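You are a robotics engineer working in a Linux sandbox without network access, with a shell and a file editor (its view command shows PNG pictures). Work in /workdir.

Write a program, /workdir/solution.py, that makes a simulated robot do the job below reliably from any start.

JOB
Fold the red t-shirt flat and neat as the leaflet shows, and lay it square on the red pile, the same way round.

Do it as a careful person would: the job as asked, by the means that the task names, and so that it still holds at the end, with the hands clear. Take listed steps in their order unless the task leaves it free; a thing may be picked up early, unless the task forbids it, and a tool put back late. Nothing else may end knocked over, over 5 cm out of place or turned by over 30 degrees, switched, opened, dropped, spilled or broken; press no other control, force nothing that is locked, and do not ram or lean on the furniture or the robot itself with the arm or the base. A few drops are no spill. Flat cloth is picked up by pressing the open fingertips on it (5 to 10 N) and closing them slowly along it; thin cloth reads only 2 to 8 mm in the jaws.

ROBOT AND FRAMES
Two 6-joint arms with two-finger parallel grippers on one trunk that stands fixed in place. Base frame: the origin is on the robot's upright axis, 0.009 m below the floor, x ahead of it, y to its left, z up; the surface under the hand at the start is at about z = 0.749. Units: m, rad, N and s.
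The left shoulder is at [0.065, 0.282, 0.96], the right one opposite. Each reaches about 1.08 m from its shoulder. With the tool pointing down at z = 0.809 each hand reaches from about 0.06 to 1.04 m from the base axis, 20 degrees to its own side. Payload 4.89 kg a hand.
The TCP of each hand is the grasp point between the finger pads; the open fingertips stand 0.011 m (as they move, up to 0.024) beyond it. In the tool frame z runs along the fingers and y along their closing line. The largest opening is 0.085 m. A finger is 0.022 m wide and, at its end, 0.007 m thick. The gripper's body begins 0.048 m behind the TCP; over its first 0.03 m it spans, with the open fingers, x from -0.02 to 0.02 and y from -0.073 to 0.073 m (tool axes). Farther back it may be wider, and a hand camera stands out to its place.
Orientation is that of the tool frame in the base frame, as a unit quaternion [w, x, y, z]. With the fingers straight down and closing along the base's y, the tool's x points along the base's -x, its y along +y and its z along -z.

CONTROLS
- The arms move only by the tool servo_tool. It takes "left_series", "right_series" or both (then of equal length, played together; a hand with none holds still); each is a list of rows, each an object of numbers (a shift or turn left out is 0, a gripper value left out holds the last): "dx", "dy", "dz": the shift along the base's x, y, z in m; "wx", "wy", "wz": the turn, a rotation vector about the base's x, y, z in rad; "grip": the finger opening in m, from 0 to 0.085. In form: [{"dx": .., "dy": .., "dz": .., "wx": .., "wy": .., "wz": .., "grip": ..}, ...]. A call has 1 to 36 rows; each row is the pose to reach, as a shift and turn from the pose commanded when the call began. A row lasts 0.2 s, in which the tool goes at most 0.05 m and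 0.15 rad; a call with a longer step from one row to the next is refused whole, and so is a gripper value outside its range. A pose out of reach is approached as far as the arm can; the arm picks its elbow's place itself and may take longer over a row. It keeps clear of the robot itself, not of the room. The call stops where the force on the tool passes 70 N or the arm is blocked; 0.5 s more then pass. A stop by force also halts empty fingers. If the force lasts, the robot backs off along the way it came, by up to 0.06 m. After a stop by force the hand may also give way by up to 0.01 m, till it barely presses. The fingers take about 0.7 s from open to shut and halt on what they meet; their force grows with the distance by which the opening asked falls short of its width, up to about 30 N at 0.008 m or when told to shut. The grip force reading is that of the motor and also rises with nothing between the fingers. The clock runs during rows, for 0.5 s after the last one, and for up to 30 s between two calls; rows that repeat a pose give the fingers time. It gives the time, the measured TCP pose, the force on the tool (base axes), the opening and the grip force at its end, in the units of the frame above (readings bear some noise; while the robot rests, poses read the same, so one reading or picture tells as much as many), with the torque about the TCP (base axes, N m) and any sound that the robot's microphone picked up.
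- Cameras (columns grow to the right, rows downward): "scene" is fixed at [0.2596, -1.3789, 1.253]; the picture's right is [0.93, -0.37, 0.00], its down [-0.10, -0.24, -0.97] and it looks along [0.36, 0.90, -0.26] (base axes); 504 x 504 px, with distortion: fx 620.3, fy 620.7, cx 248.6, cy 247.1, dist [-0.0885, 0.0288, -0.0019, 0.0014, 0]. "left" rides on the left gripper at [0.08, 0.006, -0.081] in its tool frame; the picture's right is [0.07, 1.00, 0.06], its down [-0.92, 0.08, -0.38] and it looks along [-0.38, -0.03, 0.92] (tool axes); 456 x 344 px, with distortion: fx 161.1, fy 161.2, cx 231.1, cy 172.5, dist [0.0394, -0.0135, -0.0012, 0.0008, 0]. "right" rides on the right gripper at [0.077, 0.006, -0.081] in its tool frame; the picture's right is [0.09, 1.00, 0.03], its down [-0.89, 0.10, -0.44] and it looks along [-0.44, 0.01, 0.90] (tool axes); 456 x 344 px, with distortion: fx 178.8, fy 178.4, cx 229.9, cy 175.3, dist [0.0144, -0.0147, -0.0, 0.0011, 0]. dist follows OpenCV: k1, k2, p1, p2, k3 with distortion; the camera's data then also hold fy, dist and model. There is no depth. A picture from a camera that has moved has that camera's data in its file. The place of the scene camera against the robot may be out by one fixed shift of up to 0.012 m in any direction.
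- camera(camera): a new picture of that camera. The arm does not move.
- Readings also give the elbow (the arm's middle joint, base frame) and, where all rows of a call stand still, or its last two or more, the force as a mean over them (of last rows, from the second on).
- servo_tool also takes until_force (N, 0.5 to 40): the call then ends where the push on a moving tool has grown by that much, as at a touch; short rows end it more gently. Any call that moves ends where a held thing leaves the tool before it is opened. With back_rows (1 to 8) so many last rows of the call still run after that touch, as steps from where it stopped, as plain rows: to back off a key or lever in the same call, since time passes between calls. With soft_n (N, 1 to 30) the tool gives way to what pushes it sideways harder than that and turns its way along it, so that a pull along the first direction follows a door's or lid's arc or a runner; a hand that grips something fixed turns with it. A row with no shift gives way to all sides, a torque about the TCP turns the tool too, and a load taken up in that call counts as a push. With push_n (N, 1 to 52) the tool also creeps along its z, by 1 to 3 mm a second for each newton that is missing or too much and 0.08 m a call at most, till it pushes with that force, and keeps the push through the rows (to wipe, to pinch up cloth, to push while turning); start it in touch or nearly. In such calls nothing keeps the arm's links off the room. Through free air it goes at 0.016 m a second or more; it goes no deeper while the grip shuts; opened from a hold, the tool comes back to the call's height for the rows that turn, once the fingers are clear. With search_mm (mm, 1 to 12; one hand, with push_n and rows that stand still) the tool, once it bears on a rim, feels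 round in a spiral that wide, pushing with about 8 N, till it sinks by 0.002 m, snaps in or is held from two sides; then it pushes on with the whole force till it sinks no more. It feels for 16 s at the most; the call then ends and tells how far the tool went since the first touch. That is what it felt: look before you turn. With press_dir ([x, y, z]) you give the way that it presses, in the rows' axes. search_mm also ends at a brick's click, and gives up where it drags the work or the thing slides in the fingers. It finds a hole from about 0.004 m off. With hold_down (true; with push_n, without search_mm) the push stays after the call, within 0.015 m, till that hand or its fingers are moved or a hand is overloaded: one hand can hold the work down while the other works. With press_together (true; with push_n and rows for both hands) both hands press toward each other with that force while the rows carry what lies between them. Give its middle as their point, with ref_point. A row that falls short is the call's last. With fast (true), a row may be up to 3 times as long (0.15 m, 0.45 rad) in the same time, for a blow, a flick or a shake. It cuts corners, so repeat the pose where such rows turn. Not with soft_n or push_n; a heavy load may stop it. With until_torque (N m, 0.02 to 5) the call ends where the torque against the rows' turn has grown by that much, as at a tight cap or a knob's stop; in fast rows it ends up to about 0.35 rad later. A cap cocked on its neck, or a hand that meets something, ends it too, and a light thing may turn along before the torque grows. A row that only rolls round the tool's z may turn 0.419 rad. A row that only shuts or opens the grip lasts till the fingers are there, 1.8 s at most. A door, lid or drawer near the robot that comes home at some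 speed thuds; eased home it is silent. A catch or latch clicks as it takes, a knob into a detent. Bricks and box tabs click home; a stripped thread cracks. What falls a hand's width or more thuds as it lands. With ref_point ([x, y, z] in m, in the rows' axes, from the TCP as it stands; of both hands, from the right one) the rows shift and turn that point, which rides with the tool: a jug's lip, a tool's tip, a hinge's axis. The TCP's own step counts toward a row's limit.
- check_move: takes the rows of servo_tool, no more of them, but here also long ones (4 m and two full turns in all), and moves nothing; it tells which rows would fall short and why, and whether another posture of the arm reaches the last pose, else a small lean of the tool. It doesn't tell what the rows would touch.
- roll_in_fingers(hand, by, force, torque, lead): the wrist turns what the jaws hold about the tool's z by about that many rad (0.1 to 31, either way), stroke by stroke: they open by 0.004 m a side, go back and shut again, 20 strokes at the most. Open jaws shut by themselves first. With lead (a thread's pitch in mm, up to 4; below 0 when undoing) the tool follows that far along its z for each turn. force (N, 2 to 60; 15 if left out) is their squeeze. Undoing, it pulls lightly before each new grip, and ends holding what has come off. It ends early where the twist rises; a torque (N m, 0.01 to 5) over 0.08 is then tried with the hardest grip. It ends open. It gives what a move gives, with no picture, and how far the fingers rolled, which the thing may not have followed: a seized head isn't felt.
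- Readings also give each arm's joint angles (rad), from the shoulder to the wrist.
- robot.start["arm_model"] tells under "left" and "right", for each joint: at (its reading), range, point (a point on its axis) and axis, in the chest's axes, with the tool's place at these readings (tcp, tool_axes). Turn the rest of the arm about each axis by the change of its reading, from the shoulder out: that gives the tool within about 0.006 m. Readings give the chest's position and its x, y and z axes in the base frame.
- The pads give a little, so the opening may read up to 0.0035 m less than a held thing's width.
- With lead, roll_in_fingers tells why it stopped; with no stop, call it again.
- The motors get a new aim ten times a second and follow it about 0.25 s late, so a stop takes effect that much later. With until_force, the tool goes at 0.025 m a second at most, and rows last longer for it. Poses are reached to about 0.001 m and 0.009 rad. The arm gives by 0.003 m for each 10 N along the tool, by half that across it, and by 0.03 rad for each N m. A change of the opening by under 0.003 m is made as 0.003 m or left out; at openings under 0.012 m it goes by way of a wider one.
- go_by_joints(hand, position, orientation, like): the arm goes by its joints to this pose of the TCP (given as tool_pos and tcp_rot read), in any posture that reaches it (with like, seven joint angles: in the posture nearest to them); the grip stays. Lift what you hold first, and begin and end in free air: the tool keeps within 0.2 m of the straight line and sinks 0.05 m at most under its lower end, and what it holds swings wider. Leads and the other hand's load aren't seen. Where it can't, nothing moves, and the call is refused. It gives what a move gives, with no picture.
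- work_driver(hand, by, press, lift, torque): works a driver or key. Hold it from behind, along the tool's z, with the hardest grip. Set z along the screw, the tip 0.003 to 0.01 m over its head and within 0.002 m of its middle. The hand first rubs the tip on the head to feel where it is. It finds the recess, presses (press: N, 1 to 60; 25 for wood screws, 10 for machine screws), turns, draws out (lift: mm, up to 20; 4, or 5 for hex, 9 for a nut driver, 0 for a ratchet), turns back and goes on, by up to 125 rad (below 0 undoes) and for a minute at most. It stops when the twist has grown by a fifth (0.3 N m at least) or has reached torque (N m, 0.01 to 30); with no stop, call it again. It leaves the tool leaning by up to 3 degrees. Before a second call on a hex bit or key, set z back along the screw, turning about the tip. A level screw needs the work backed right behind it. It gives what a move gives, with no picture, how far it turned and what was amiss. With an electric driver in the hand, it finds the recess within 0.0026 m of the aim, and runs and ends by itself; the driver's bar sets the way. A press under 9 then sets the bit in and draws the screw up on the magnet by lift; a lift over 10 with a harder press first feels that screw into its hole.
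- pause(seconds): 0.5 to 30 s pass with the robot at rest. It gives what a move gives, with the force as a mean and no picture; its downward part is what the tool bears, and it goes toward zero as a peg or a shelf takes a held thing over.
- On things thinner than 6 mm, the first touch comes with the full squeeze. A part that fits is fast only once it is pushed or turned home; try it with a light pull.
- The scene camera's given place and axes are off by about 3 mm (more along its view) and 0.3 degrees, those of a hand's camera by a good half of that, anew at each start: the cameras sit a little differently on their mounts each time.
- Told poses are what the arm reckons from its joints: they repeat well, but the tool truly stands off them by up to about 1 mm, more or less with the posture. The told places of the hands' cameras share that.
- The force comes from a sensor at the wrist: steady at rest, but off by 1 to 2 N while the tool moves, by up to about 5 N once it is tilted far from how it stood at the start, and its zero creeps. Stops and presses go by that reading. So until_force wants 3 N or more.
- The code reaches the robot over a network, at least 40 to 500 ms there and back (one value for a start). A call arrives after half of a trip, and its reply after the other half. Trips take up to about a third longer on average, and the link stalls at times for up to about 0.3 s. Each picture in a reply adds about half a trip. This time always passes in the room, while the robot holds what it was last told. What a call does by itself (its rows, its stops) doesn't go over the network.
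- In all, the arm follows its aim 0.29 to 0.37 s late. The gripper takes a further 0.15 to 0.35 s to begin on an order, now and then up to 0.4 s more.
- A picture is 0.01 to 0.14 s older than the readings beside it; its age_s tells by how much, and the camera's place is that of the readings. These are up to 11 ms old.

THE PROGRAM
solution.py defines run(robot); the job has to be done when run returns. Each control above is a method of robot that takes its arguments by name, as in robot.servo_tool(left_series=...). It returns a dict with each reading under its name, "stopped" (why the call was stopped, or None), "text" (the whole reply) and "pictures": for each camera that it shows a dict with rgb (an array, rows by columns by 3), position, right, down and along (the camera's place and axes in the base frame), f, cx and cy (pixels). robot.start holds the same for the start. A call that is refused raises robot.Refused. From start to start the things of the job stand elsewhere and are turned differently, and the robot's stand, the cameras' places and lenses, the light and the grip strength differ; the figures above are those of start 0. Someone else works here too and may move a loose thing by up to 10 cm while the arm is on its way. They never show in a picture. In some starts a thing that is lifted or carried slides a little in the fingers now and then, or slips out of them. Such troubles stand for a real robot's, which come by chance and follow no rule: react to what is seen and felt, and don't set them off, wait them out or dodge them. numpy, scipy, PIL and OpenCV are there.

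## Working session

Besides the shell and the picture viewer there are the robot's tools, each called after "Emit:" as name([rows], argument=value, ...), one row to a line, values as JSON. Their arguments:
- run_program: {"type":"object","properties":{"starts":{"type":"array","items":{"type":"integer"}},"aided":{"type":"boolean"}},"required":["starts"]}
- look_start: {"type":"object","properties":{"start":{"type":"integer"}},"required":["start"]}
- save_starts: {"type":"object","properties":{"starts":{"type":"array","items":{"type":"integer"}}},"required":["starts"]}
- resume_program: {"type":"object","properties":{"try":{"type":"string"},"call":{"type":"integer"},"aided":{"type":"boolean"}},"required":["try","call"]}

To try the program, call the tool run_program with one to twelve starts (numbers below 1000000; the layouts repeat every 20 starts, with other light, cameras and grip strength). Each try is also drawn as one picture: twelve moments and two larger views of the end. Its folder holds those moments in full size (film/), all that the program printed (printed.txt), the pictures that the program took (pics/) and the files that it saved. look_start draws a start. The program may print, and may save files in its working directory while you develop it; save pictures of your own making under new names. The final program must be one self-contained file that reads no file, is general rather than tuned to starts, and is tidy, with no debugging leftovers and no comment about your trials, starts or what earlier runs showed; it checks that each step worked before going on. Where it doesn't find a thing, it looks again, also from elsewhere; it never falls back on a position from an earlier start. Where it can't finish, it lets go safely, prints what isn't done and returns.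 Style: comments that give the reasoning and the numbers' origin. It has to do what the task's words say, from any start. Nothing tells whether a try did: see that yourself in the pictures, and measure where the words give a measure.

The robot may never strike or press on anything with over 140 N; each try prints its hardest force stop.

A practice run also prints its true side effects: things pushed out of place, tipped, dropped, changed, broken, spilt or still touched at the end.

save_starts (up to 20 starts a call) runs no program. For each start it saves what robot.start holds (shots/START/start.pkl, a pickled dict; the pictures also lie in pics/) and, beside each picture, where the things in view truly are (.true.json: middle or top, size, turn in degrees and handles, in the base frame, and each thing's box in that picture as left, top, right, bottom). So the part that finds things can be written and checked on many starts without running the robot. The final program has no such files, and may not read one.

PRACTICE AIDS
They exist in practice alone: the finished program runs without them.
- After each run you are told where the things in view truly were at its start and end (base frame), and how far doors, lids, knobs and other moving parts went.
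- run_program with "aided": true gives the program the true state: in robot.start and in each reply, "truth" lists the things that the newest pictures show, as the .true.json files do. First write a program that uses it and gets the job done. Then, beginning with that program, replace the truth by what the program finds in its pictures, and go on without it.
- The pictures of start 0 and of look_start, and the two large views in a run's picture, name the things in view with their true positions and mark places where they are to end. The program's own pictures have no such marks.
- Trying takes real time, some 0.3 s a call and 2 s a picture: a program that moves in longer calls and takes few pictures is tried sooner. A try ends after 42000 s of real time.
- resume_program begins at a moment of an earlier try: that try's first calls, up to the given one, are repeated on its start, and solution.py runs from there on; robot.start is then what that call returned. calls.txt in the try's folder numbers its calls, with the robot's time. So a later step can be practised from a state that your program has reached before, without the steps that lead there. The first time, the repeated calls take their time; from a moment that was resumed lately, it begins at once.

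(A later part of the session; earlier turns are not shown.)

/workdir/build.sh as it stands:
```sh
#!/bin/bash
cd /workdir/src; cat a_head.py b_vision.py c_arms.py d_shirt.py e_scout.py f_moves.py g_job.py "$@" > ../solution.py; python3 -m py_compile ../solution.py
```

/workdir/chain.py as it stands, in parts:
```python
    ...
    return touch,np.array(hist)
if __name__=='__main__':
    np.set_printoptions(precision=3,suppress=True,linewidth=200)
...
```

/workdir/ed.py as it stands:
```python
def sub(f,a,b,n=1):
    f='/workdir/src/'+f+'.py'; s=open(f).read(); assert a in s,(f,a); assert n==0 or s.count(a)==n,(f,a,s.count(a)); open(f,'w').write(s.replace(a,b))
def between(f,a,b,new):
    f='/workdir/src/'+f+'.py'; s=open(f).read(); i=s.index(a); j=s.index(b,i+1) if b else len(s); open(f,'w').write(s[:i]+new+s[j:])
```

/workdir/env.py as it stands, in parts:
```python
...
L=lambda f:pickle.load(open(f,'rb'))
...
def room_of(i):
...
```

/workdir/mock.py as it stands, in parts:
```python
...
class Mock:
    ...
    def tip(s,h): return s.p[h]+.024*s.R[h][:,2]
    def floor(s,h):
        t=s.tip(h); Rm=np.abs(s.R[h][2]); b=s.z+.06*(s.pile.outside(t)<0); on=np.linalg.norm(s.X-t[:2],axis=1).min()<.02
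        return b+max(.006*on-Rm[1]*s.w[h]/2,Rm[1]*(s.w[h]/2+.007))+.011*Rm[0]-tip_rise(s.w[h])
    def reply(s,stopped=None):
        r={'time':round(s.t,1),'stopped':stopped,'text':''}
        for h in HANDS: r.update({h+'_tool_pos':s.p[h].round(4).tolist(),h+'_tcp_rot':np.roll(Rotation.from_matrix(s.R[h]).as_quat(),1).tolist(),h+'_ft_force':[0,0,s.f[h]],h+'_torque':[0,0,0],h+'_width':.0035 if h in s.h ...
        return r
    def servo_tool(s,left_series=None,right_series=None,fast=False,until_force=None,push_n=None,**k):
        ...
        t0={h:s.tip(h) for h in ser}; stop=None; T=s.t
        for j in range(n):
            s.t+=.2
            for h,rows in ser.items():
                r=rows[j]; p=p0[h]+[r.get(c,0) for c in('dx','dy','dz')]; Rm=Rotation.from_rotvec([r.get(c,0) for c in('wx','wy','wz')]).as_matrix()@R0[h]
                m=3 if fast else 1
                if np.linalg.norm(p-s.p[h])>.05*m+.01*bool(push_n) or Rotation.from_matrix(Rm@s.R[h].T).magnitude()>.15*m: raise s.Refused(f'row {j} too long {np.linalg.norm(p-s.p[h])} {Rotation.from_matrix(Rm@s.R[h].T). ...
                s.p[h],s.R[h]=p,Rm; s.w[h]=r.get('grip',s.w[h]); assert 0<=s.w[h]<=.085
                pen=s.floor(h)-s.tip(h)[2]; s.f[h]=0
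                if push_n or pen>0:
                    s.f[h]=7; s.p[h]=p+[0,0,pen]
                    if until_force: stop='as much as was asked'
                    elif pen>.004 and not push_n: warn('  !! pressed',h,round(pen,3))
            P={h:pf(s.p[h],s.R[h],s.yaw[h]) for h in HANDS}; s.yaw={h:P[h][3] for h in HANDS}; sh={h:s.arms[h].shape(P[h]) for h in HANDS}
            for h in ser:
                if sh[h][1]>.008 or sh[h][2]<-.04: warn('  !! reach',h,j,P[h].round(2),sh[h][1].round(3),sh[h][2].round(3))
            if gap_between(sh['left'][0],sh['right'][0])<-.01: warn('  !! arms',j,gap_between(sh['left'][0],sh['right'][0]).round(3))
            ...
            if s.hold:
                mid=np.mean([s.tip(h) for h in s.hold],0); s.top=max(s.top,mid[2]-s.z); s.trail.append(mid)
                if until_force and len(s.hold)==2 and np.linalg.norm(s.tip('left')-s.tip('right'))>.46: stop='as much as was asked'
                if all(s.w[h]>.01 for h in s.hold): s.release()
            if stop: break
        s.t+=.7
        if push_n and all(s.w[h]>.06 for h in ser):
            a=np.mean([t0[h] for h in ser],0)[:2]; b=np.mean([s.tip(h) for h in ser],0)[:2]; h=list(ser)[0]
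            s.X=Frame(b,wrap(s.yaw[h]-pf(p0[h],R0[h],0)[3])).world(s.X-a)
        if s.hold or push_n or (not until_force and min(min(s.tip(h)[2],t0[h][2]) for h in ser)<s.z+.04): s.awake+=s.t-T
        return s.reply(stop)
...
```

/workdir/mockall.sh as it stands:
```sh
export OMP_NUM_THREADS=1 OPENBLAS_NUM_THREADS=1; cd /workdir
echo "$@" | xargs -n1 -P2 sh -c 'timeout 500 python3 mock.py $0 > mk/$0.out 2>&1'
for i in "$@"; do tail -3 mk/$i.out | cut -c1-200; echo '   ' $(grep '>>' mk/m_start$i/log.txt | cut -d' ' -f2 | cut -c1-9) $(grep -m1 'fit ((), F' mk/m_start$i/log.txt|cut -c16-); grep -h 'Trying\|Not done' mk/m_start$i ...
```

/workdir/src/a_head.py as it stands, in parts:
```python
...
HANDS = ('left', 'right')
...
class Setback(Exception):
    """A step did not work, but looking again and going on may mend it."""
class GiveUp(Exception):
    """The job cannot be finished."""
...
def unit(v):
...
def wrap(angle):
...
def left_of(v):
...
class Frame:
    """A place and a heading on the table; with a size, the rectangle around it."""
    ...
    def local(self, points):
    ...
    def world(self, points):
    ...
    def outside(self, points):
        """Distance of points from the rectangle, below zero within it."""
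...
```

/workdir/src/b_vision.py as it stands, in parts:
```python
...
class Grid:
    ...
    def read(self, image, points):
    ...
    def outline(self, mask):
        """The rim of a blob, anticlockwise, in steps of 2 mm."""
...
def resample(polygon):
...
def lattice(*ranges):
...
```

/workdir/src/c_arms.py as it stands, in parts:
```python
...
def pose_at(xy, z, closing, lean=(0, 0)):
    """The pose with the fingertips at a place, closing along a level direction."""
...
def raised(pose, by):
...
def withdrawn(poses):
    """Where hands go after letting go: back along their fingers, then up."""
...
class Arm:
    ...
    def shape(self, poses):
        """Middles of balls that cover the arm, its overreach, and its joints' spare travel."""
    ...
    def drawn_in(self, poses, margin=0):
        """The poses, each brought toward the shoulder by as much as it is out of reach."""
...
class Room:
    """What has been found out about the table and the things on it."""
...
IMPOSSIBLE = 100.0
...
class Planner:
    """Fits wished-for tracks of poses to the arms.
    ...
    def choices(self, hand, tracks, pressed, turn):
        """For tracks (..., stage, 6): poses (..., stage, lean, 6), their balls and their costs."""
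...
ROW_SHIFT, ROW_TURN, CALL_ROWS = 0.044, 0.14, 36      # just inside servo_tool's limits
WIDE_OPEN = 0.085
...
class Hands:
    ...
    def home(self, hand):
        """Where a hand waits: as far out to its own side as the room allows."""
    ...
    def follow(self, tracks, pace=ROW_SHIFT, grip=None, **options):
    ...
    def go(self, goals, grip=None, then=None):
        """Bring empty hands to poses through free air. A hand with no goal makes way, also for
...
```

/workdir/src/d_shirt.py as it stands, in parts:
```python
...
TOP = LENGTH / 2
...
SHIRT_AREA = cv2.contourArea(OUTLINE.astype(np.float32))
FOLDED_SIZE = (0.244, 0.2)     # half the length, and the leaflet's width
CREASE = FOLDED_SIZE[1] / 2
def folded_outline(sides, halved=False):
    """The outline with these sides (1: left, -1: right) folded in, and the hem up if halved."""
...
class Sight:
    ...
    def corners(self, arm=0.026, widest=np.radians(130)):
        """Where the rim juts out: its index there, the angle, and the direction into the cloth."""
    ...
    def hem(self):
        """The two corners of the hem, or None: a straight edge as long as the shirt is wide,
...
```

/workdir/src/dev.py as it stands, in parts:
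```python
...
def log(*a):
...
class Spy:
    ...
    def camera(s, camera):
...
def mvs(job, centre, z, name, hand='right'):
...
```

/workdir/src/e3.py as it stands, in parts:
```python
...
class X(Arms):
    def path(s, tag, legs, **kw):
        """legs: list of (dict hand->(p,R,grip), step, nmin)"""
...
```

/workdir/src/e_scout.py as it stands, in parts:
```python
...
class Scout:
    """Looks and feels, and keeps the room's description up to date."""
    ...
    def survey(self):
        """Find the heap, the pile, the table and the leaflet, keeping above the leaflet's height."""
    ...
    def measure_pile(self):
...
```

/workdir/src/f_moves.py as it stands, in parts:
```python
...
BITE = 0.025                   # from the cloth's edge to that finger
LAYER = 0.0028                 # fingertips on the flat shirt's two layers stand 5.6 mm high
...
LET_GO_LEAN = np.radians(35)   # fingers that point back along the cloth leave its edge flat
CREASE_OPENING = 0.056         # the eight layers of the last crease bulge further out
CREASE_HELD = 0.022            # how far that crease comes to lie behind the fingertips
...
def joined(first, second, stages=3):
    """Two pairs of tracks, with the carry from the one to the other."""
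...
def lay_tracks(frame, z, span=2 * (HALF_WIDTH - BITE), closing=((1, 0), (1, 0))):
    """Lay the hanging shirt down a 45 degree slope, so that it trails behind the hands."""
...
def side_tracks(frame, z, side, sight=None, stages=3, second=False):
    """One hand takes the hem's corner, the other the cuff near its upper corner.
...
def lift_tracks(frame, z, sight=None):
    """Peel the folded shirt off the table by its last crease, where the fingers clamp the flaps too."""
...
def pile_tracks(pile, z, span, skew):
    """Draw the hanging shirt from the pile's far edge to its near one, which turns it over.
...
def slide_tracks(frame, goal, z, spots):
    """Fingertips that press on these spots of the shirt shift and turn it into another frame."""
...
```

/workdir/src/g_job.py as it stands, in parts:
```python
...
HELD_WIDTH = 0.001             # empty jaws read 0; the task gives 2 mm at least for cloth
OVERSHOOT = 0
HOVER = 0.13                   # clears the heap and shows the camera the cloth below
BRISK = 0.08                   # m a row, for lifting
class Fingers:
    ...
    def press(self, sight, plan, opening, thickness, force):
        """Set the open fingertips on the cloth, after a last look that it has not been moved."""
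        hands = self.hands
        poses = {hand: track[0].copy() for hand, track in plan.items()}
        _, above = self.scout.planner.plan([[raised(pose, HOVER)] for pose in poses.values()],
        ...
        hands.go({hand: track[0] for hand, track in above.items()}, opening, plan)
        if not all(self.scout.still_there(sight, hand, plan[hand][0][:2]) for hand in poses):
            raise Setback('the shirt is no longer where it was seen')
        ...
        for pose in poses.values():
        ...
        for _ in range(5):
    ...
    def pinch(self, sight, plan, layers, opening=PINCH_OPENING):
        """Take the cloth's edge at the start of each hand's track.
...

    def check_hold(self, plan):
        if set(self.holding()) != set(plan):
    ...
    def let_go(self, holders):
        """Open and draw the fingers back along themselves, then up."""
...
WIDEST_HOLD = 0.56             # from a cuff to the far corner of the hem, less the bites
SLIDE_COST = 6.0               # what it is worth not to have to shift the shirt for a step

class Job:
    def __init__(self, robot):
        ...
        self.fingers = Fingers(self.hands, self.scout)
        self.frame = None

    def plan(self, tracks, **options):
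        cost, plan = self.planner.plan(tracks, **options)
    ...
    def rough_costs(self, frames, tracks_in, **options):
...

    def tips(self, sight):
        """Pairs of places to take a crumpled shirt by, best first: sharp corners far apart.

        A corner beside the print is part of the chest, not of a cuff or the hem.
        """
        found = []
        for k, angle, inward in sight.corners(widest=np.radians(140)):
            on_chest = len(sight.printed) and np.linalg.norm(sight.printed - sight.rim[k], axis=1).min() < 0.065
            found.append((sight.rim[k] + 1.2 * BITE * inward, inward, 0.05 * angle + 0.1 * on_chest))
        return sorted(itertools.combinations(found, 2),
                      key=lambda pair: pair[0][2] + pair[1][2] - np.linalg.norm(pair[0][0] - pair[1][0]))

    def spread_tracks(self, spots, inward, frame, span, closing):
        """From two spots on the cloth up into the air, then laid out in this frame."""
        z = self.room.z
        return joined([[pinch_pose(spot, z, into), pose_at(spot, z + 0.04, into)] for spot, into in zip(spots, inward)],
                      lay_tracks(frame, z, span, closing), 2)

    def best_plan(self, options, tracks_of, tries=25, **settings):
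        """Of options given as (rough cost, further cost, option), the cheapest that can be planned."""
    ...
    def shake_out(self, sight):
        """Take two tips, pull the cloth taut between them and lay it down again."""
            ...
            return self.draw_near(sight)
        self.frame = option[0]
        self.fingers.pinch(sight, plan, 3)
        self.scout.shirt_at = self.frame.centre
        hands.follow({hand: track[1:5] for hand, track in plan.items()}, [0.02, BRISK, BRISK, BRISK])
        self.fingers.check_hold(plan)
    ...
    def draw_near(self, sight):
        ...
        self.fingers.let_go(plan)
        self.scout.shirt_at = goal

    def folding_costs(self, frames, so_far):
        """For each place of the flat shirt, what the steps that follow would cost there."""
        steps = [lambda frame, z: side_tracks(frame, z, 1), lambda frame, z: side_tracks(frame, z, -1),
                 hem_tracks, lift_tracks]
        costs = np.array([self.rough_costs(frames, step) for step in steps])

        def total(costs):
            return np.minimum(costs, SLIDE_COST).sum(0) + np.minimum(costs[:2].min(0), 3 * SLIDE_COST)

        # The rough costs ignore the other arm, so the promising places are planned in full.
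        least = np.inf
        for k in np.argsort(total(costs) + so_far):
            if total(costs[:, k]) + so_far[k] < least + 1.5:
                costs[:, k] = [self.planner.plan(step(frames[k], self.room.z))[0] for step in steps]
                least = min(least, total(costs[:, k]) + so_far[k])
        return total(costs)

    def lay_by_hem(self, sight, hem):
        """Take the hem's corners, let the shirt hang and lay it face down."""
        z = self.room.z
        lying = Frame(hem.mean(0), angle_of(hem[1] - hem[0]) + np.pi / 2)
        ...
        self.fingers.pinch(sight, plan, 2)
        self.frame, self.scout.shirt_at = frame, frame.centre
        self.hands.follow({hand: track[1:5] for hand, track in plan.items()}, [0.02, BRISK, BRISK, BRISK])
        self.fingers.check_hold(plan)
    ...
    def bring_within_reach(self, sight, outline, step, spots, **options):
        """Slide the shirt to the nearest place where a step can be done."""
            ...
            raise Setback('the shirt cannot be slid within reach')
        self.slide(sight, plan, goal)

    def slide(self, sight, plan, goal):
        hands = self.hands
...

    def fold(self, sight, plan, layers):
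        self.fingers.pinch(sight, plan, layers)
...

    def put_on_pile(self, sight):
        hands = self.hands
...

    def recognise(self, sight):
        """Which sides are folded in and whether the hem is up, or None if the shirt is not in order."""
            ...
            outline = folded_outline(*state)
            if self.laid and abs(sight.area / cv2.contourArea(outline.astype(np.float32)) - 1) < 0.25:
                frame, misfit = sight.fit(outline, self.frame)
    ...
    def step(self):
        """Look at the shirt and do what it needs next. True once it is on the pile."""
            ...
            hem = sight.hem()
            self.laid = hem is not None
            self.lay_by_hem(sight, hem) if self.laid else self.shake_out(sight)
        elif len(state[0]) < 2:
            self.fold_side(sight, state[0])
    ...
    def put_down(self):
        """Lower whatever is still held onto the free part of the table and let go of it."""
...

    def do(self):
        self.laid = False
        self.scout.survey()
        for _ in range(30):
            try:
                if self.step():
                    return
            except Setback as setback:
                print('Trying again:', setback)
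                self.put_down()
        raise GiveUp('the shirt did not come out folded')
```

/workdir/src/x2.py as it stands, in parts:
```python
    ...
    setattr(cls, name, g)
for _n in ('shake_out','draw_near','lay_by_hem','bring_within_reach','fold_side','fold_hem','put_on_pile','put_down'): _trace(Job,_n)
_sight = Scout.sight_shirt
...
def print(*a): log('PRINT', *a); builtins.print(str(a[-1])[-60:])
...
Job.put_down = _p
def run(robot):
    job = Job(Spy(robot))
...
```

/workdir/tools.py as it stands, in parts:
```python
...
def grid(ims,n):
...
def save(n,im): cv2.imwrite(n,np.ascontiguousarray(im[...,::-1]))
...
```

```bash
cd /workdir && python3 - <<'E'
from ed import *
between('f_moves','def pile_tracks','def slide_tracks','''def pile_tracks(pile, z, span=2 * (CREASE - BITE)):
    """Draw the hanging shirt from the pile's far edge to its near one, which turns it over."""
    hang = FOLDED_SIZE[0] - CREASE_HELD
    stages = ((hang - 0.11, hang + 0.03, 0), (hang + 0.01, hang + 0.018, 0), (hang / 2 + 0.005, hang / 2 + 0.014, 0.3),
              (0.025, 0.04, 0.85), (0, 0.02, 1))
    return [[pose_at(pile.world((CREASE_HELD - FOLDED_SIZE[0] / 2 + along, side * span / 2)), z + height,
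                     -pile.axes[0], share * 0.5 * LET_GO_LEAN * pile.axes[0]) for along, height, share in stages]
            for side in (-1, 1)]


''')
E
cat > t_pile.py <<'E'
exec(open('/workdir/env.py').read())
T=L('truths.pkl')
for k in T:
    if 'folded red t-shirt' not in T[k] or 'red t-shirt' not in T[k]: continue
    p=max(T[k]['folded red t-shirt'],key=lambda t:t['centre'][2]); pile=Frame(p['centre'][:2],np.radians(p['yaw']+90),(.23,.21))
    r=Room(); r.z=p['centre'][2]-.053; pl=Planner(arms,r); out=[]
    far=max(arms.values(),key=lambda a:np.linalg.norm(a.base[:2]-pile.centre))
    for d in (0,.035,.07,.1,.14,.18,.22):
        c,plan=pl.plan(pile_tracks(Frame(pile.centre+d*unit(far.base[:2]-pile.centre),pile.angle),r.z+.06),pressed=())
        out.append(' --    ' if c>100 else f"{c:.1f}/{np.degrees(max(np.linalg.norm(t[:,4:],axis=1).max() for t in plan.values())):.0f}")
        if c<1: break
    print(k,pile.centre,round(np.degrees(wrap(pile.angle))),round(np.linalg.norm(far.base[:2]-pile.centre),2),*out)
E
python3 t_pile.py | sort -k6 | awk '{print}' | cut -c1-120
```

```text
207 [ 0.594 -0.5  ] -23 1.06  --     4.8/69 2.0/52 1.6/42 1.5/40 1.0/27
38 [ 0.786 -0.54 ] -6 1.2  --      --      --      --      --     2.1/58 1.2/42
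10 [ 0.51  -0.225] -31 0.79 0.4/23
250 [ 0.51  -0.225] -31 0.79 0.4/23
230 [ 0.51  -0.225] -31 0.79 0.4/25
210 [ 0.51  -0.225] -31 0.79 0.4/28
18 [ 0.48  -0.313] -51 0.84 0.9/31
14 [ 0.568 -0.361] -10 0.93 0.8/31
214 [ 0.568 -0.361] -10 0.93 0.8/31
234 [ 0.568 -0.361] -10 0.93 0.8/31
254 [ 0.568 -0.361] -10 0.93 0.8/31
226 [ 0.658 -0.318] -13 0.95 1.0/40
6 [ 0.658 -0.318] -13 0.95 1.0/40
247 [ 0.716 -0.276] -23 0.96 1.6/52 1.0/40
244 [ 0.522 -0.444] 30 0.98 1.2/18 0.9/23
4 [ 0.522 -0.444] 30 0.98 1.2/18 0.9/23
204 [ 0.522 -0.444] 30 0.98 1.3/29 0.9/23
224 [ 0.522 -0.444] 30 0.98 1.3/29 0.9/23
220 [ 0.578 -0.414] -19 0.98 1.8/52 1.2/40 0.9/31
22 [ 0.551 -0.448] -9 1.0 1.5/42 1.2/40 1.1/31 1.1/25 1.1/26 1.1/23 1.1/23
202 [ 0.551 -0.448] -9 1.0 1.5/42 1.3/40 1.1/31 1.1/25 1.0/26 1.1/23 1.1/23
15 [ 0.52  -0.464] -21 1.0 2.2/52 1.8/40 1.4/31 1.3/27 1.5/29 1.6/26 1.5/27
255 [ 0.52  -0.464] -21 1.0 2.2/52 1.8/40 1.4/31 1.3/27 1.5/29 1.6/27 1.5/27
215 [ 0.52  -0.464] -21 1.0 2.2/52 1.8/40 1.4/31 1.3/27 1.6/29 1.6/27 1.5/27
235 [ 0.52  -0.464] -21 1.0 2.2/52 2.0/42 1.4/31 1.3/27 1.2/29 1.5/27 1.6/27
227 [ 0.587 -0.429] -23 1.0 2.4/61 1.8/52 1.2/40 0.9/31
205 [ 0.621 -0.402] -32 1.0 2.8/69 1.7/52 1.1/40 0.7/31
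245 [ 0.621 -0.402] -32 1.0 2.9/69 1.7/52 1.2/42 0.9/31
5 [ 0.621 -0.402] -32 1.0 3.0/69 1.7/52 1.1/42 1.0/31
225 [ 0.621 -0.402] -32 1.0 3.0/69 1.7/52 1.1/42 1.0/40 0.6/28
17 [ 0.582 -0.443] -10 1.01 1.9/52 1.3/40 0.9/31
257 [ 0.582 -0.443] -10 1.01 1.9/52 1.3/40 0.9/31
1 [ 0.613 -0.433] 9 1.02 1.1/40 0.7/31
221 [ 0.613 -0.433] 9 1.02 1.1/40 0.7/31
243 [ 0.468 -0.519] 12 1.02 2.8/52 1.6/25 2.0/25 1.9/25 2.3/25 2.6/26 2.7/43
13 [ 0.602 -0.456] -3 1.03 1.8/52 1.3/40 0.9/31
213 [ 0.602 -0.456] -3 1.03 1.8/52 1.3/40 0.9/31
233 [ 0.602 -0.456] -3 1.03 1.8/52 1.3/40 0.9/31
253 [ 0.602 -0.456] -3 1.03 1.8/52 1.3/40 0.9/31
217 [ 0.535 -0.495] -10 1.03 2.1/52 1.5/42 1.4/31 1.4/31 1.1/23 1.3/25 1.6/27
237 [ 0.535 -0.495] -10 1.03 2.1/52 1.5/42 1.4/31 1.4/31 1.1/23 1.3/25 1.6/27
208 [ 0.632 -0.452] 18 1.04 1.6/40 0.9/31
228 [ 0.632 -0.452] 18 1.04 1.6/40 0.9/31
248 [ 0.632 -0.452] 18 1.04 1.6/40 0.9/31
8 [ 0.632 -0.452] 18 1.04 1.6/40 0.9/31
246 [ 0.603 -0.466] -13 1.04 3.1/69 1.9/52 1.3/40 0.9/31
206 [ 0.603 -0.466] -13 1.04 3.1/69 1.9/52 1.4/40 0.9/31
500003 [ 0.618 -0.466] 12 1.05 1.6/42 1.1/40 0.7/31
203 [ 0.618 -0.466] 12 1.05 1.7/42 1.1/40 0.7/31
212 [ 0.46  -0.551] -9 1.05 3.9/58 3.0/52 2.5/40 2.6/31 2.7/41 2.5/41 2.4/41
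252 [ 0.46  -0.551] -9 1.05 4.0/58 3.0/52 2.5/40 2.6/31 2.7/41 2.5/41 2.5/41
12 [ 0.46  -0.551] -9 1.05 4.2/58 3.1/52 2.3/31 2.6/31 2.5/41 2.5/41 2.7/41
232 [ 0.46  -0.551] -9 1.05 4.3/58 3.0/52 2.2/31 2.6/31 2.5/41 2.6/41 2.8/41
209 [ 0.549 -0.517] -18 1.06  --     2.5/61 2.1/52 1.8/40 1.4/31 1.3/26 1.4/26
249 [ 0.549 -0.517] -18 1.06  --     2.5/61 2.1/52 1.8/40 1.4/31 1.3/26 1.4/26
9 [ 0.549 -0.517] -18 1.06  --     2.5/61 2.2/52 1.8/40 1.5/31 1.4/26 1.6/26
229 [ 0.549 -0.517] -18 1.06  --     2.6/61 2.0/42 1.8/40 1.5/31 1.3/26 1.6/26
222 [ 0.499 -0.547] -9 1.06 3.9/61 2.7/52 2.1/40 1.8/31 2.0/28 2.2/25 2.1/41
42 [ 0.499 -0.547] -9 1.06 4.0/61 2.5/52 2.1/40 1.8/31 2.0/26 1.8/25 2.1/41
102 [ 0.499 -0.547] -9 1.06 4.0/61 2.7/52 2.2/40 1.8/31 2.0/28 1.9/25 2.1/41
242 [ 0.499 -0.547] -9 1.06 4.0/61 2.7/52 2.2/40 1.8/31 2.0/28 2.0/25 2.1/41
62 [ 0.499 -0.547] -9 1.06 4.0/61 2.7/52 2.2/40 1.8/31 2.0/28 2.0/25 2.1/41
82 [ 0.499 -0.547] -9 1.06 4.0/61 2.7/52 2.2/40 1.8/31 2.0/28 2.0/25 2.1/41
0 [ 0.683 -0.454] -19 1.07  --      --     2.2/61 1.7/52 1.0/40 0.7/31
200 [ 0.683 -0.454] -19 1.07  --      --     2.2/61 1.7/52 1.0/40 0.7/31
240 [ 0.683 -0.453] -19 1.07  --      --     2.2/61 1.7/52 1.0/40 0.7/31
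211 [ 0.567 -0.519] 11 1.07 3.0/52 1.7/40 1.1/31 0.9/25
236 [ 0.599 -0.505] 16 1.07 4.2/52 1.6/40 1.1/31 0.7/25
16 [ 0.599 -0.505] 16 1.07 4.3/52 1.6/40 1.1/31 0.7/25
251 [ 0.567 -0.519] 11 1.07 4.3/52 1.7/40 1.1/31 1.0/25
256 [ 0.599 -0.505] 16 1.07 4.3/52 1.8/40 1.1/31 0.7/25
216 [ 0.599 -0.505] 16 1.07 4.4/52 1.6/40 1.1/31 0.7/25
231 [ 0.567 -0.519] 11 1.07 4.9/52 1.7/40 1.1/31 1.0/25
7 [ 0.529 -0.576] -23 1.1  --      --     3.8/69 2.8/52 1.9/40 1.9/31 1.9/26
27 [ 0.529 -0.576] -23 1.1  --      --     3.9/69 2.8/52 1.9/40 1.9/31 1.9/26
11 [ 0.667 -0.523] 11 1.12  --     3.7/61 2.2/52 1.3/40 0.7/31
39 [ 0.585 -0.587] 14 1.14  --     6.8/52 4.9/52 1.8/40 1.4/31 0.9/19
259 [ 0.584 -0.587] 14 1.14  --     6.9/52 4.3/51 1.8/40 1.3/31 0.9/19
1019 [ 0.584 -0.587] 14 1.14  --     6.9/58 4.3/51 1.8/40 1.3/31 0.9/19
239 [ 0.584 -0.587] 14 1.14  --     6.9/58 4.4/51 1.8/40 1.3/31 0.9/19
223 [ 0.768 -0.514] 12 1.17  --      --      --     2.9/58 1.4/42 0.9/31
19 [ 0.893 -0.518] 14 1.25  --      --      --      --      --     2.6/61 1.9/52
```

```bash
cd /workdir && python3 - <<'E'
from ed import *
sub('g_job','OVERSHOOT = 0\n','WHOLE_CREASE = 0.005           # all eight layers read 6 to 7.5 mm in the jaws, four under 4 mm\n')
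sub('g_job','if not all(self.scout.still_there','if sight and not all(self.scout.still_there')
sub('g_job','''SLIDE_COST = 6.0               # what it is worth not to have to shift the shirt for a step''','''SLIDE_COST = 6.0               # what it is worth not to have to shift the shirt or the pile''')
sub('g_job','''        self.frame = None

''','''        self.frame = None          # where the shirt was last laid
        self.laid_by = None        # 'tips' or 'hem'
        self.pile_home = None      # where the pile belongs, once it has been drawn nearer
        self.chance = np.random.default_rng(0)

''')
between('g_job','    def tips(self','    def spread_tracks','''    def tips(self, sight):
        """Pairs of places to take a crumpled shirt by, best first: sharp corners far apart.

        A corner beside the print is part of the chest, not of a cuff or the hem. What hung
        lowest in the last shake is a true end of the shirt, and taking it brings a new shape.
        """
        found = []
        for k, angle, inward in sight.corners(widest=np.radians(140)):
            on_chest = len(sight.printed) and np.linalg.norm(sight.printed - sight.rim[k], axis=1).min() < 0.065
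            found.append((sight.rim[k] + 1.2 * BITE * inward, inward, 0.05 * angle + 0.1 * on_chest))

        def dislike(pair):
            spots, _, flaws = map(np.array, zip(*pair))
            hung = self.frame.local(spots)[:, 0].max() + self.chance.uniform(0, 0.06) if self.laid_by == 'tips' else 0
            return flaws.sum() - np.linalg.norm(spots[0] - spots[1]) - hung

        return sorted(itertools.combinations(found, 2), key=dislike)

''')
sub('g_job','''        self.frame = option[0]
        self.fingers.pinch(sight, plan, 3)
        self.scout.shirt_at = self.frame.centre
''','''        self.fingers.pinch(sight, plan, 3)
        self.frame, self.laid_by, self.scout.shirt_at = option[0], 'tips', option[0].centre
''')
sub('g_job','''        self.frame, self.scout.shirt_at = frame, frame.centre
''','''        self.frame, self.laid_by, self.scout.shirt_at = frame, 'hem', frame.centre
''')
sub('g_job','''        self.scout.shirt_at = goal

''','''        self.laid_by, self.scout.shirt_at = None, goal

''')
sub('g_job','''        def total(costs):
            return''','''        # With the collar pointing the same way as the pile's, the arms would cross in turning it over.
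        so_far = so_far + [SLIDE_COST * (frame.axes[0] @ self.room.pile.axes[0] > 0.15) for frame in frames]

        def total(costs):
            return''')
between('g_job','    def folding_costs','    def lay_by_hem','''    def folding_costs(self, frames, so_far):
        """For each place of the flat shirt, what the steps that follow would cost there."""
        steps = [lambda frame, z: side_tracks(frame, z, 1), lambda frame, z: side_tracks(frame, z, -1),
                 hem_tracks, lift_tracks]
        # With the collar pointing the pile's way, the arms would cross in turning the shirt over.
        crossed = [IMPOSSIBLE * (frame.axes[0] @ self.room.pile.axes[0] > 0.15) for frame in frames]
        costs = np.array([self.rough_costs(frames, step) for step in steps] + [crossed])

        def total(costs):
            return np.minimum(costs, SLIDE_COST).sum(0) + np.minimum(costs[:2].min(0), 3 * SLIDE_COST)

        # The rough costs ignore the other arm, so the promising places are planned in full.
        least = np.inf
        for k in np.argsort(total(costs) + so_far):
            if total(costs[:, k]) + so_far[k] < least + 1.5:
                costs[:len(steps), k] = [self.planner.plan(step(frames[k], self.room.z))[0] for step in steps]
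                least = min(least, total(costs[:, k]) + so_far[k])
        return total(costs)

''')
sub('g_job','''        self.slide(sight, plan, goal)
''','''        self.fingers.slide(sight, plan, 2 * LAYER * SHIRT_AREA / sight.area, 5)
        self.frame, self.scout.shirt_at = goal, goal.world(outline.mean(0))
''')
between('g_job','    def slide(self, sight, plan, goal)','    def fold(self','')
sub('g_job','''    def check_hold(self, plan):''','''    def slide(self, sight, plan, thickness, force):
        """Press on something with the fingers wide apart and take it along the tracks."""
        hands = self.hands
        self.press(sight, plan, WIDE_OPEN, thickness, force)
        level = {hand: raised(track[1:], hands.pose[hand][2] - track[0][2]) for hand, track in plan.items()}
        hands.follow(level, 0.02, push_n=force, press_dir=[0, 0, -1])
        hands.follow({hand: hands.arms[hand].drawn_in([raised(hands.pose[hand], 0.08)]) for hand in plan})

    def check_hold(self, plan):''')
between('g_job','    def put_on_pile','    def recognise','''    # Laying it on the pile

    def transfer_tracks(self, frame, z, sight=None):
        lifts = lift_tracks(frame, z, sight)
        span = np.linalg.norm((lifts[0][-1] - lifts[1][-1])[:2])
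        return joined(lifts, pile_tracks(self.room.pile, z + self.room.pile_height, span))

    def put_on_pile(self, sight):
        hands, room = self.hands, self.room
        self.scout.measure_pile()
        if self.planner.plan(pile_tracks(room.pile, room.z + room.pile_height), pressed=())[0] > SLIDE_COST:
            self.draw_pile(sight)
        cost, plan = self.planner.plan(self.transfer_tracks(self.frame, room.z, sight))
        if cost > IMPOSSIBLE:
            self.bring_within_reach(sight, folded_outline((1, -1), True), self.transfer_tracks, [(TOP / 2, 0)])
            return False
        self.fingers.pinch(sight, plan, 4, CREASE_OPENING)
        if min(map(hands.width, plan)) < WHOLE_CREASE:
            raise Setback('a hand has missed some layers of the crease')
        hands.follow({hand: track[1:3] for hand, track in plan.items()})
        self.fingers.check_hold(plan)
        hands.follow({hand: track[3:] for hand, track in plan.items()}, [ROW_SHIFT] * 4 + [0.035] * 3 + [0.02])
        self.fingers.let_go(plan)
        return True

    def draw_pile(self, sight):
        """Slide a pile that only one hand can reach toward the other, no further than is needed."""
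        room, pile = self.room, self.room.pile
        top = room.z + room.pile_height
        goals = []
        for shift in lattice(*[np.arange(-0.26, 0.27, 0.02)] * 2).reshape(-1, 2):
            goal = Frame(pile.centre + shift, pile.angle, pile.size + 0.05)
            rim = resample(goal.corners())[::10]
            if min(-room.table.outside(rim).max(), room.leaflet.outside(rim).min(), goal.outside(sight.rim).min() - 0.05) > 0:
                goals.append(goal)
        costs = self.rough_costs(goals, lambda goal, z: pile_tracks(goal, top), pressed=())
        effort = np.array([20 * np.linalg.norm(goal.centre - pile.centre) for goal in goals])
        candidates = [(0, self.planner.plan(pile_tracks(goals[k], top), pressed=())[0] + effort[k], goals[k])
                      for k in np.argsort(costs + effort)[:40]]
        plan, goal = self.best_plan(candidates, lambda goal: slide_tracks(pile, goal, top, [(0, 0)]),
                                    pressed=range(5), turns=(0, 0.7, -0.7))
        if not plan:
            raise GiveUp('the pile is out of reach for two hands')
        self.pile_home = self.pile_home or pile
        self.fingers.slide(None, plan, room.pile_height, 10)
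        room.pile = goal
        self.scout.measure_pile()

    def push_pile_back(self):
        """Push the pile home by its lowest shirt, square to one side at a time."""
        hands, room = self.hands, self.room
        for _ in range(5):
            pile = room.pile
            missing = pile.local(self.pile_home.centre)
            axis = np.abs(missing).argmax()
            if abs(missing[axis]) < 0.015:
                return
            way = np.sign(missing[axis]) * pile.axes[axis]
            # The slanting fingers keep the gripper off the shirt on top; their tips end 1 cm short.
            side = pile.centre - (pile.size[axis] / 2 + 0.015) * way
            track = [pose_at(side + along * way, room.z + height, left_of(way), LET_GO_LEAN * way)
                     for along, height in ((-0.03, HOVER), (-0.03, 0.003), (abs(missing[axis]), 0.003))]
            room.pile = goal = Frame(pile.centre + abs(missing[axis]) * way, pile.angle, pile.size)
            cost, plan = self.planner.plan([track], pressed=(1, 2))
            room.pile = pile
            if cost > IMPOSSIBLE:
                break
            hands.go({hand: track[0] for hand, track in plan.items()}, WIDE_OPEN, plan)
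            hands.follow({hand: track[1:] for hand, track in plan.items()}, [0.03, 0.01])
            hands.follow({hand: hands.arms[hand].drawn_in(withdrawn(hands.pose[hand])) for hand in plan})
            room.pile = goal
            self.scout.measure_pile()
        raise GiveUp('the pile could not be pushed back to its place')

''')
sub('g_job',"if self.laid and abs(","if self.laid_by == 'hem' and abs(")
sub('g_job','''            self.laid = hem is not None
            self.lay_by_hem(sight, hem) if self.laid else self.shake_out(sight)
''','''            if hem is None:
                self.shake_out(sight)
            else:
                self.lay_by_hem(sight, hem)
''')
between('g_job','    def do(self)',None,'''    def do(self):
        self.scout.survey()
        upset = False
        for _ in range(30):
            try:
                if upset:
                    self.put_down()
                upset = False
                if self.step():
                    return
            except Setback as setback:
                print('Trying again:', setback)
                upset = True
        raise GiveUp('the shirt did not come out folded')
''')
sub('x2',"'put_on_pile','put_down')","'put_on_pile','put_down','draw_pile','push_pile_back')")
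between('x2','def run(robot)',None,'''_mp = Scout.measure_pile
def _m(self):
    _mp(self); r = self.room; f = lambda F: (F.centre, F.angle)
    log('pile', self.hands.robot.n, r.pile.centre, round(np.degrees(r.pile.angle), 1), r.pile.size, round(r.pile_height, 4), [(t['centre'], t['yaw'] + 90) for t in self.hands.robot.all if t['name'].startswith('folded')])
    if not os.path.exists('room.pkl'): pickle.dump(dict(z=r.z, table=f(r.table), leaflet=f(r.leaflet), pile=f(r.pile), pile_height=r.pile_height, heap=(self.shirt_at, 0)), open('room.pkl', 'wb'))
Scout.measure_pile = _m
def run(robot):
    job = Job(Spy(robot))
    try:
        job.do()
        job.hands.robot.camera(camera='scene')
        pickle.dump((job.room.pile.centre, job.room.pile.angle, job.room.pile.size, job.scout.pile_print), open('pile.pkl', 'wb'))
        mvs(job, job.room.pile.centre, job.room.z + job.room.pile_height, 'end')
        job.room.pile_height += 0.025
        job.scout.measure_pile()
        if job.pile_home: job.push_pile_back()
        job.hands.go({h: job.hands.home(h) for h in HANDS})
        job.hands.robot.camera(camera='scene')
    except (GiveUp, Setback) as why: print('Not done', why)
''')
E
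./build.sh dev.py x2.py && ./mockall.sh 2 7 19 28 1 18 2>&1 | cut -c1-220
```

```text
room 2 sim 257 awake 87 cpu 34 on pile [-0.24   0.355] [0.069 0.646]
    shake_out lay_by_he fold_side fold_side fold_hem put_on_pi put_down put_on_pi put_down put_on_pi put_down put_on_pi 0.007 [0.543 0.007] 208.4
      1 Not done fails
      4 Trying again: a hand has missed some layers of the crease
room 7 sim 399 awake 114 cpu 69 on pile [-0.036  0.361] [0.126 0.574]
    shake_out draw_near shake_out draw_near shake_out draw_near shake_out draw_near shake_out draw_near shake_out draw_near shake_out draw_near shake_out draw_near shake_out draw_near shake_out draw_near shake_out draw_n
      1 Not done time
room 19 sim 371 awake 114 cpu 37 on pile [0.025 0.392] [0.206 0.603]
    shake_out draw_near shake_out draw_near shake_out draw_near shake_out draw_near shake_out draw_near shake_out draw_near shake_out draw_near shake_out draw_near shake_out draw_near shake_out draw_near shake_out draw_n
      1 Not done time
  !! reach right 7 [ 0.93 -0.08  0.75 -0.56  0.04  0.06] 0.008 0.129 pinch fold fold_side
room 28 sim 452 awake 150 cpu 190 on pile [-0.06   0.439] [0.467 0.959]
    shake_out lay_by_he fold_side fold_side bring_wit fold_side fold_hem bring_wit fold_hem put_on_pi draw_pile bring_wit put_down put_on_pi draw_pile bring_wit put_down put_on_pi draw_pile put_down shake_out lay_by_he s
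      1 Not done time
      1 Trying again: an edge of the shirt is not where it should be
      2 Trying again: the shirt cannot be slid within reach
room 1 sim 312 awake 101 cpu 53 on pile [-0.027  0.204] [0.216 0.482]
    shake_out lay_by_he fold_side fold_side bring_wit fold_side fold_hem bring_wit fold_hem put_on_pi put_down put_on_pi put_down put_on_pi put_down put_on_pi 0.007 [ 0.713 -0.008] 192.4
      1 Not done fails
      4 Trying again: a hand has missed some layers of the crease
room 18 sim 415 awake 116 cpu 46 on pile [-0.111  0.175] [0.052 0.387]
    shake_out draw_near shake_out draw_near shake_out draw_near shake_out draw_near shake_out draw_near shake_out draw_near shake_out draw_near shake_out draw_near shake_out draw_near shake_out draw_near shake_out draw_n
      1 Not done time
```

```bash
cd /workdir && python3 - <<'E'
s=open('mock.py').read()
s=s.replace(".0035 if h in s.hold",".0065 if h in s.hold")
s=s.replace("            s.X=Frame(b,wrap(s.yaw[h]","            if s.pile.outside(a)<0: s.pile.centre+=b-a\n            else: s.X=Frame(b,wrap(s.yaw[h]")
s=s.replace("b=s.z+.06*(s.pile.outside(t)<0);","b=s.z+.06*(s.pile.outside(t)<-.02);")
s=s.replace("                pen=s.floor(h)","""                if s.tip(h)[2]<s.z+.02 and -.02<s.pile.outside(s.tip(h))<.015:
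                    l=s.pile.local(s.tip(h)); ax=np.abs(l).argmax(); mv=-np.sign(l[ax])*s.pile.axes[ax]*(.015-s.pile.outside(s.tip(h))); s.pile.centre+=mv; s.X+=mv
                pen=s.floor(h)""")
open('mock.py','w').write(s)
E
cat > roomview.py <<'E'
exec(open('/workdir/env.py').read())
def view(i,extra=None):
    r=room_of(i); pl=Planner(arms,r); im=np.full((420,560,3),255,'u1'); px=lambda q:np.stack([270-np.array(q)[...,1]*250,370-np.array(q)[...,0]*250],-1).round().astype('i4')
    g=lattice(np.arange(.1,1.3,.02),np.arange(-1.1,1.1,.02)).reshape(-1,2)
    for h,c,o in (('left',(255,120,120),0),('right',(120,120,255),2)):
        tr=np.array([[pose_at(p,r.z+.005,p-arms[h].base[:2])] for p in g]); ok=np.min([pl.choices(h,tr,(0,),t)[2].min(-1)[:,0] for t in (0,np.pi)],0)<100
        for q in px(g[ok]): cv2.circle(im,tuple(q+o),1,c,-1)
    for F,c in ((r.table,(0,0,0)),(r.leaflet,(0,150,0)),(r.pile,(200,0,0))): cv2.polylines(im,[px(F.corners())],True,c,2)
    for a in arms.values(): cv2.circle(im,tuple(px(a.base[:2])),8,(0,0,0),-1)
    cv2.circle(im,tuple(px(ROOMS[i]['heap'][0])),25,(200,0,0),2); cv2.putText(im,str(i),(5,20),0,.7,(0,0,0))
    if extra: extra(im,px)
    return im
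if __name__=='__main__': tools.save('v/a.png',tools.grid([view(int(i)) for i in sys.argv[1:]],3))
E
python3 roomview.py 7 18 19 28 1 2; python3 - <<'E'
import pickle,numpy as np
T=pickle.load(open('/workdir/truths.pkl','rb'))
for k in T:
    t=T[k].get('red t-shirt')
    if not t: print(k,'none'); continue
    t=t[0]; c=np.array(t['own_corners'])[:,:2]; v=c[2]-c[3]; C=np.array(t['centre'][:2])
    d=max(np.linalg.norm(C-[.065,s*.282]) for s in (1,-1))
    if d>.78: print(k,C,round(np.degrees(np.arctan2(v[1],v[0]))),round(d,2),T[k].get('folded red t-shirt',[{'centre':0}])[0]['centre'])
print(len(T))
E
```

```text
6 [0.746 0.104] -102 0.78 [0.658, -0.318, 0.797]
7 [ 0.853 -0.213] -127 0.93 [0.529, -0.576, 0.788]
18 [ 0.912 -0.069] -126 0.92 [0.48, -0.313, 0.8]
19 [0.982 0.034] -104 0.97 [0.893, -0.518, 0.799]
27 [ 0.853 -0.213] -127 0.93 [0.529, -0.576, 0.786]
38 [ 0.919 -0.062] -81 0.92 [0.786, -0.54, 0.793]
201 [0.964 0.011] 103 0.95 0
207 [ 0.917 -0.137] -127 0.95 [0.594, -0.5, 0.801]
219 [0.982 0.033] -104 0.97 0
223 [ 0.813 -0.036] -87 0.81 [0.768, -0.514, 0.797]
226 [0.746 0.104] -102 0.78 [0.658, -0.318, 0.799]
227 [ 0.911 -0.066] -127 0.91 [0.587, -0.429, 0.795]
238 [ 0.919 -0.062] -81 0.92 0
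241 [0.964 0.011] 103 0.95 0
247 [1.04  0.087] -127 1.04 [0.716, -0.276, 0.793]
258 [ 0.919 -0.062] -81 0.92 0
90
```

View /workdir/v/a.png

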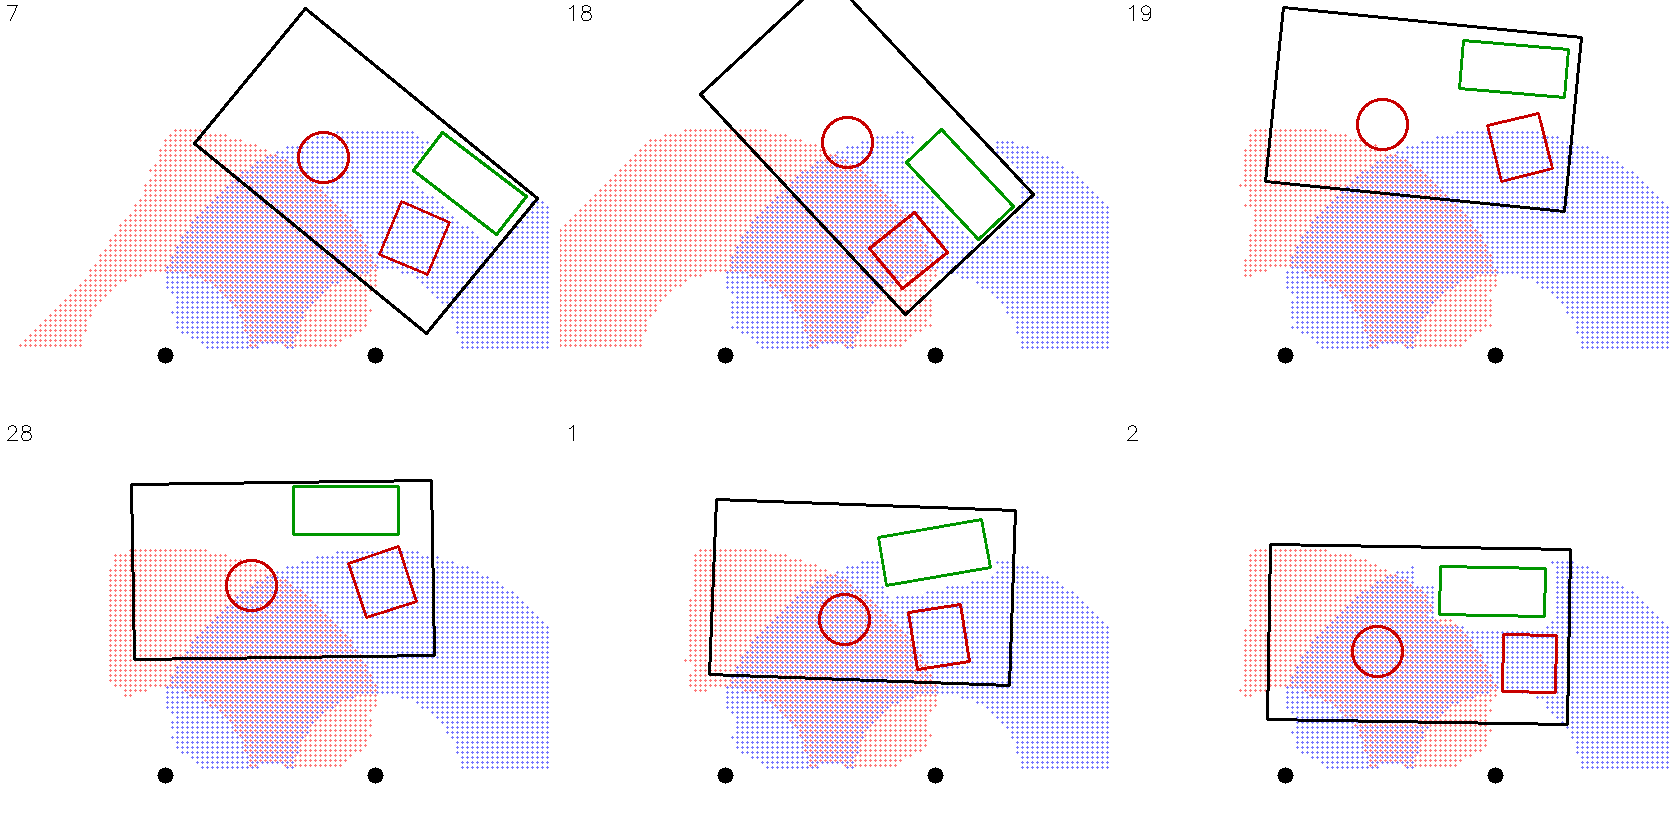

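```bash
cd /workdir && python3 - <<'E'
exec(open('/workdir/env.py').read())
R=dict(ROOMS[13]); R['pile']=(np.array([.683,-.454]),np.radians(-19)); ROOMS[0]=R; pickle.dump(ROOMS,open('rooms.pkl','wb'))
E
./mockall.sh 2 0 8 10 2>&1 | cut -c1-220; grep -h "^pile" mk/m_start0/log.txt
```

```text
room 2 sim 202 awake 75 cpu 29 on pile [-0.123 -0.1  ] [0.123 0.1  ]
    shake_out lay_by_he fold_side fold_side fold_hem put_on_pi 0.007 [0.543 0.007] 208.4
room 0 sim 283 awake 97 cpu 62 on pile [-0.124 -0.1  ] [0.121 0.099]
    shake_out lay_by_he fold_side fold_side bring_wit fold_side fold_hem bring_wit fold_hem put_on_pi draw_pile push_pile 0.007 [ 0.711 -0.03 ] 207.6
room 8 sim 229 awake 82 cpu 45 on pile [-0.123 -0.099] [0.122 0.099]
    shake_out lay_by_he fold_side fold_side fold_hem bring_wit fold_hem put_on_pi 0.007 [0.595 0.088] 211.4
  !! arms 3 -0.013 let_go _l shake_out
  !! arms 0 -0.016 go look sight_shirt
room 10 sim 265 awake 87 cpu 46 on pile [-0.125 -0.099] [0.121 0.101]
    shake_out lay_by_he fold_side fold_side bring_wit fold_side fold_hem bring_wit fold_hem put_on_pi 0.006 [0.581 0.282] 145.6
pile 2 [ 0.683 -0.454] -19.0 [0.23  0.207] 0.06 []
pile 116 [ 0.683 -0.454] -19.0 [0.229 0.207] 0.06 []
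pile 122 [ 0.603 -0.414] -19.2 [0.23  0.206] 0.06 []
pile 146 [ 0.601 -0.414] -19.2 [0.246 0.202] 0.085 []
pile 151 [ 0.677 -0.44 ] -18.9 [0.246 0.202] 0.085 []
```

```bash
cd /workdir && python3 - <<'E'
from ed import *
between('g_job','        nearer = np.r_[self.frame.axes[1]','        self.fingers.let_go(plan)','''        tracks = np.array(lay_tracks(self.frame, z, span))
        tracks[..., 3] = [track[5:, 3] for track in plan.values()]
        hands.follow(self.plan(tracks, pressed=(), orders=[tuple(plan)], held=True))
''')
E
./build.sh dev.py x2.py; ./mockall.sh 10 4 2>&1 | cut -c1-220
```

```text
room 10 sim 265 awake 88 cpu 46 on pile [-0.124 -0.099] [0.121 0.1  ]
    shake_out lay_by_he fold_side fold_side bring_wit fold_side fold_hem bring_wit fold_hem put_on_pi 0.006 [0.581 0.282] 145.6
room 4 sim 207 awake 76 cpu 44 on pile [-0.125 -0.101] [0.12 0.1 ]
    shake_out lay_by_he fold_side fold_side fold_hem put_on_pi 0.007 [0.54 0.087] 140.4
```

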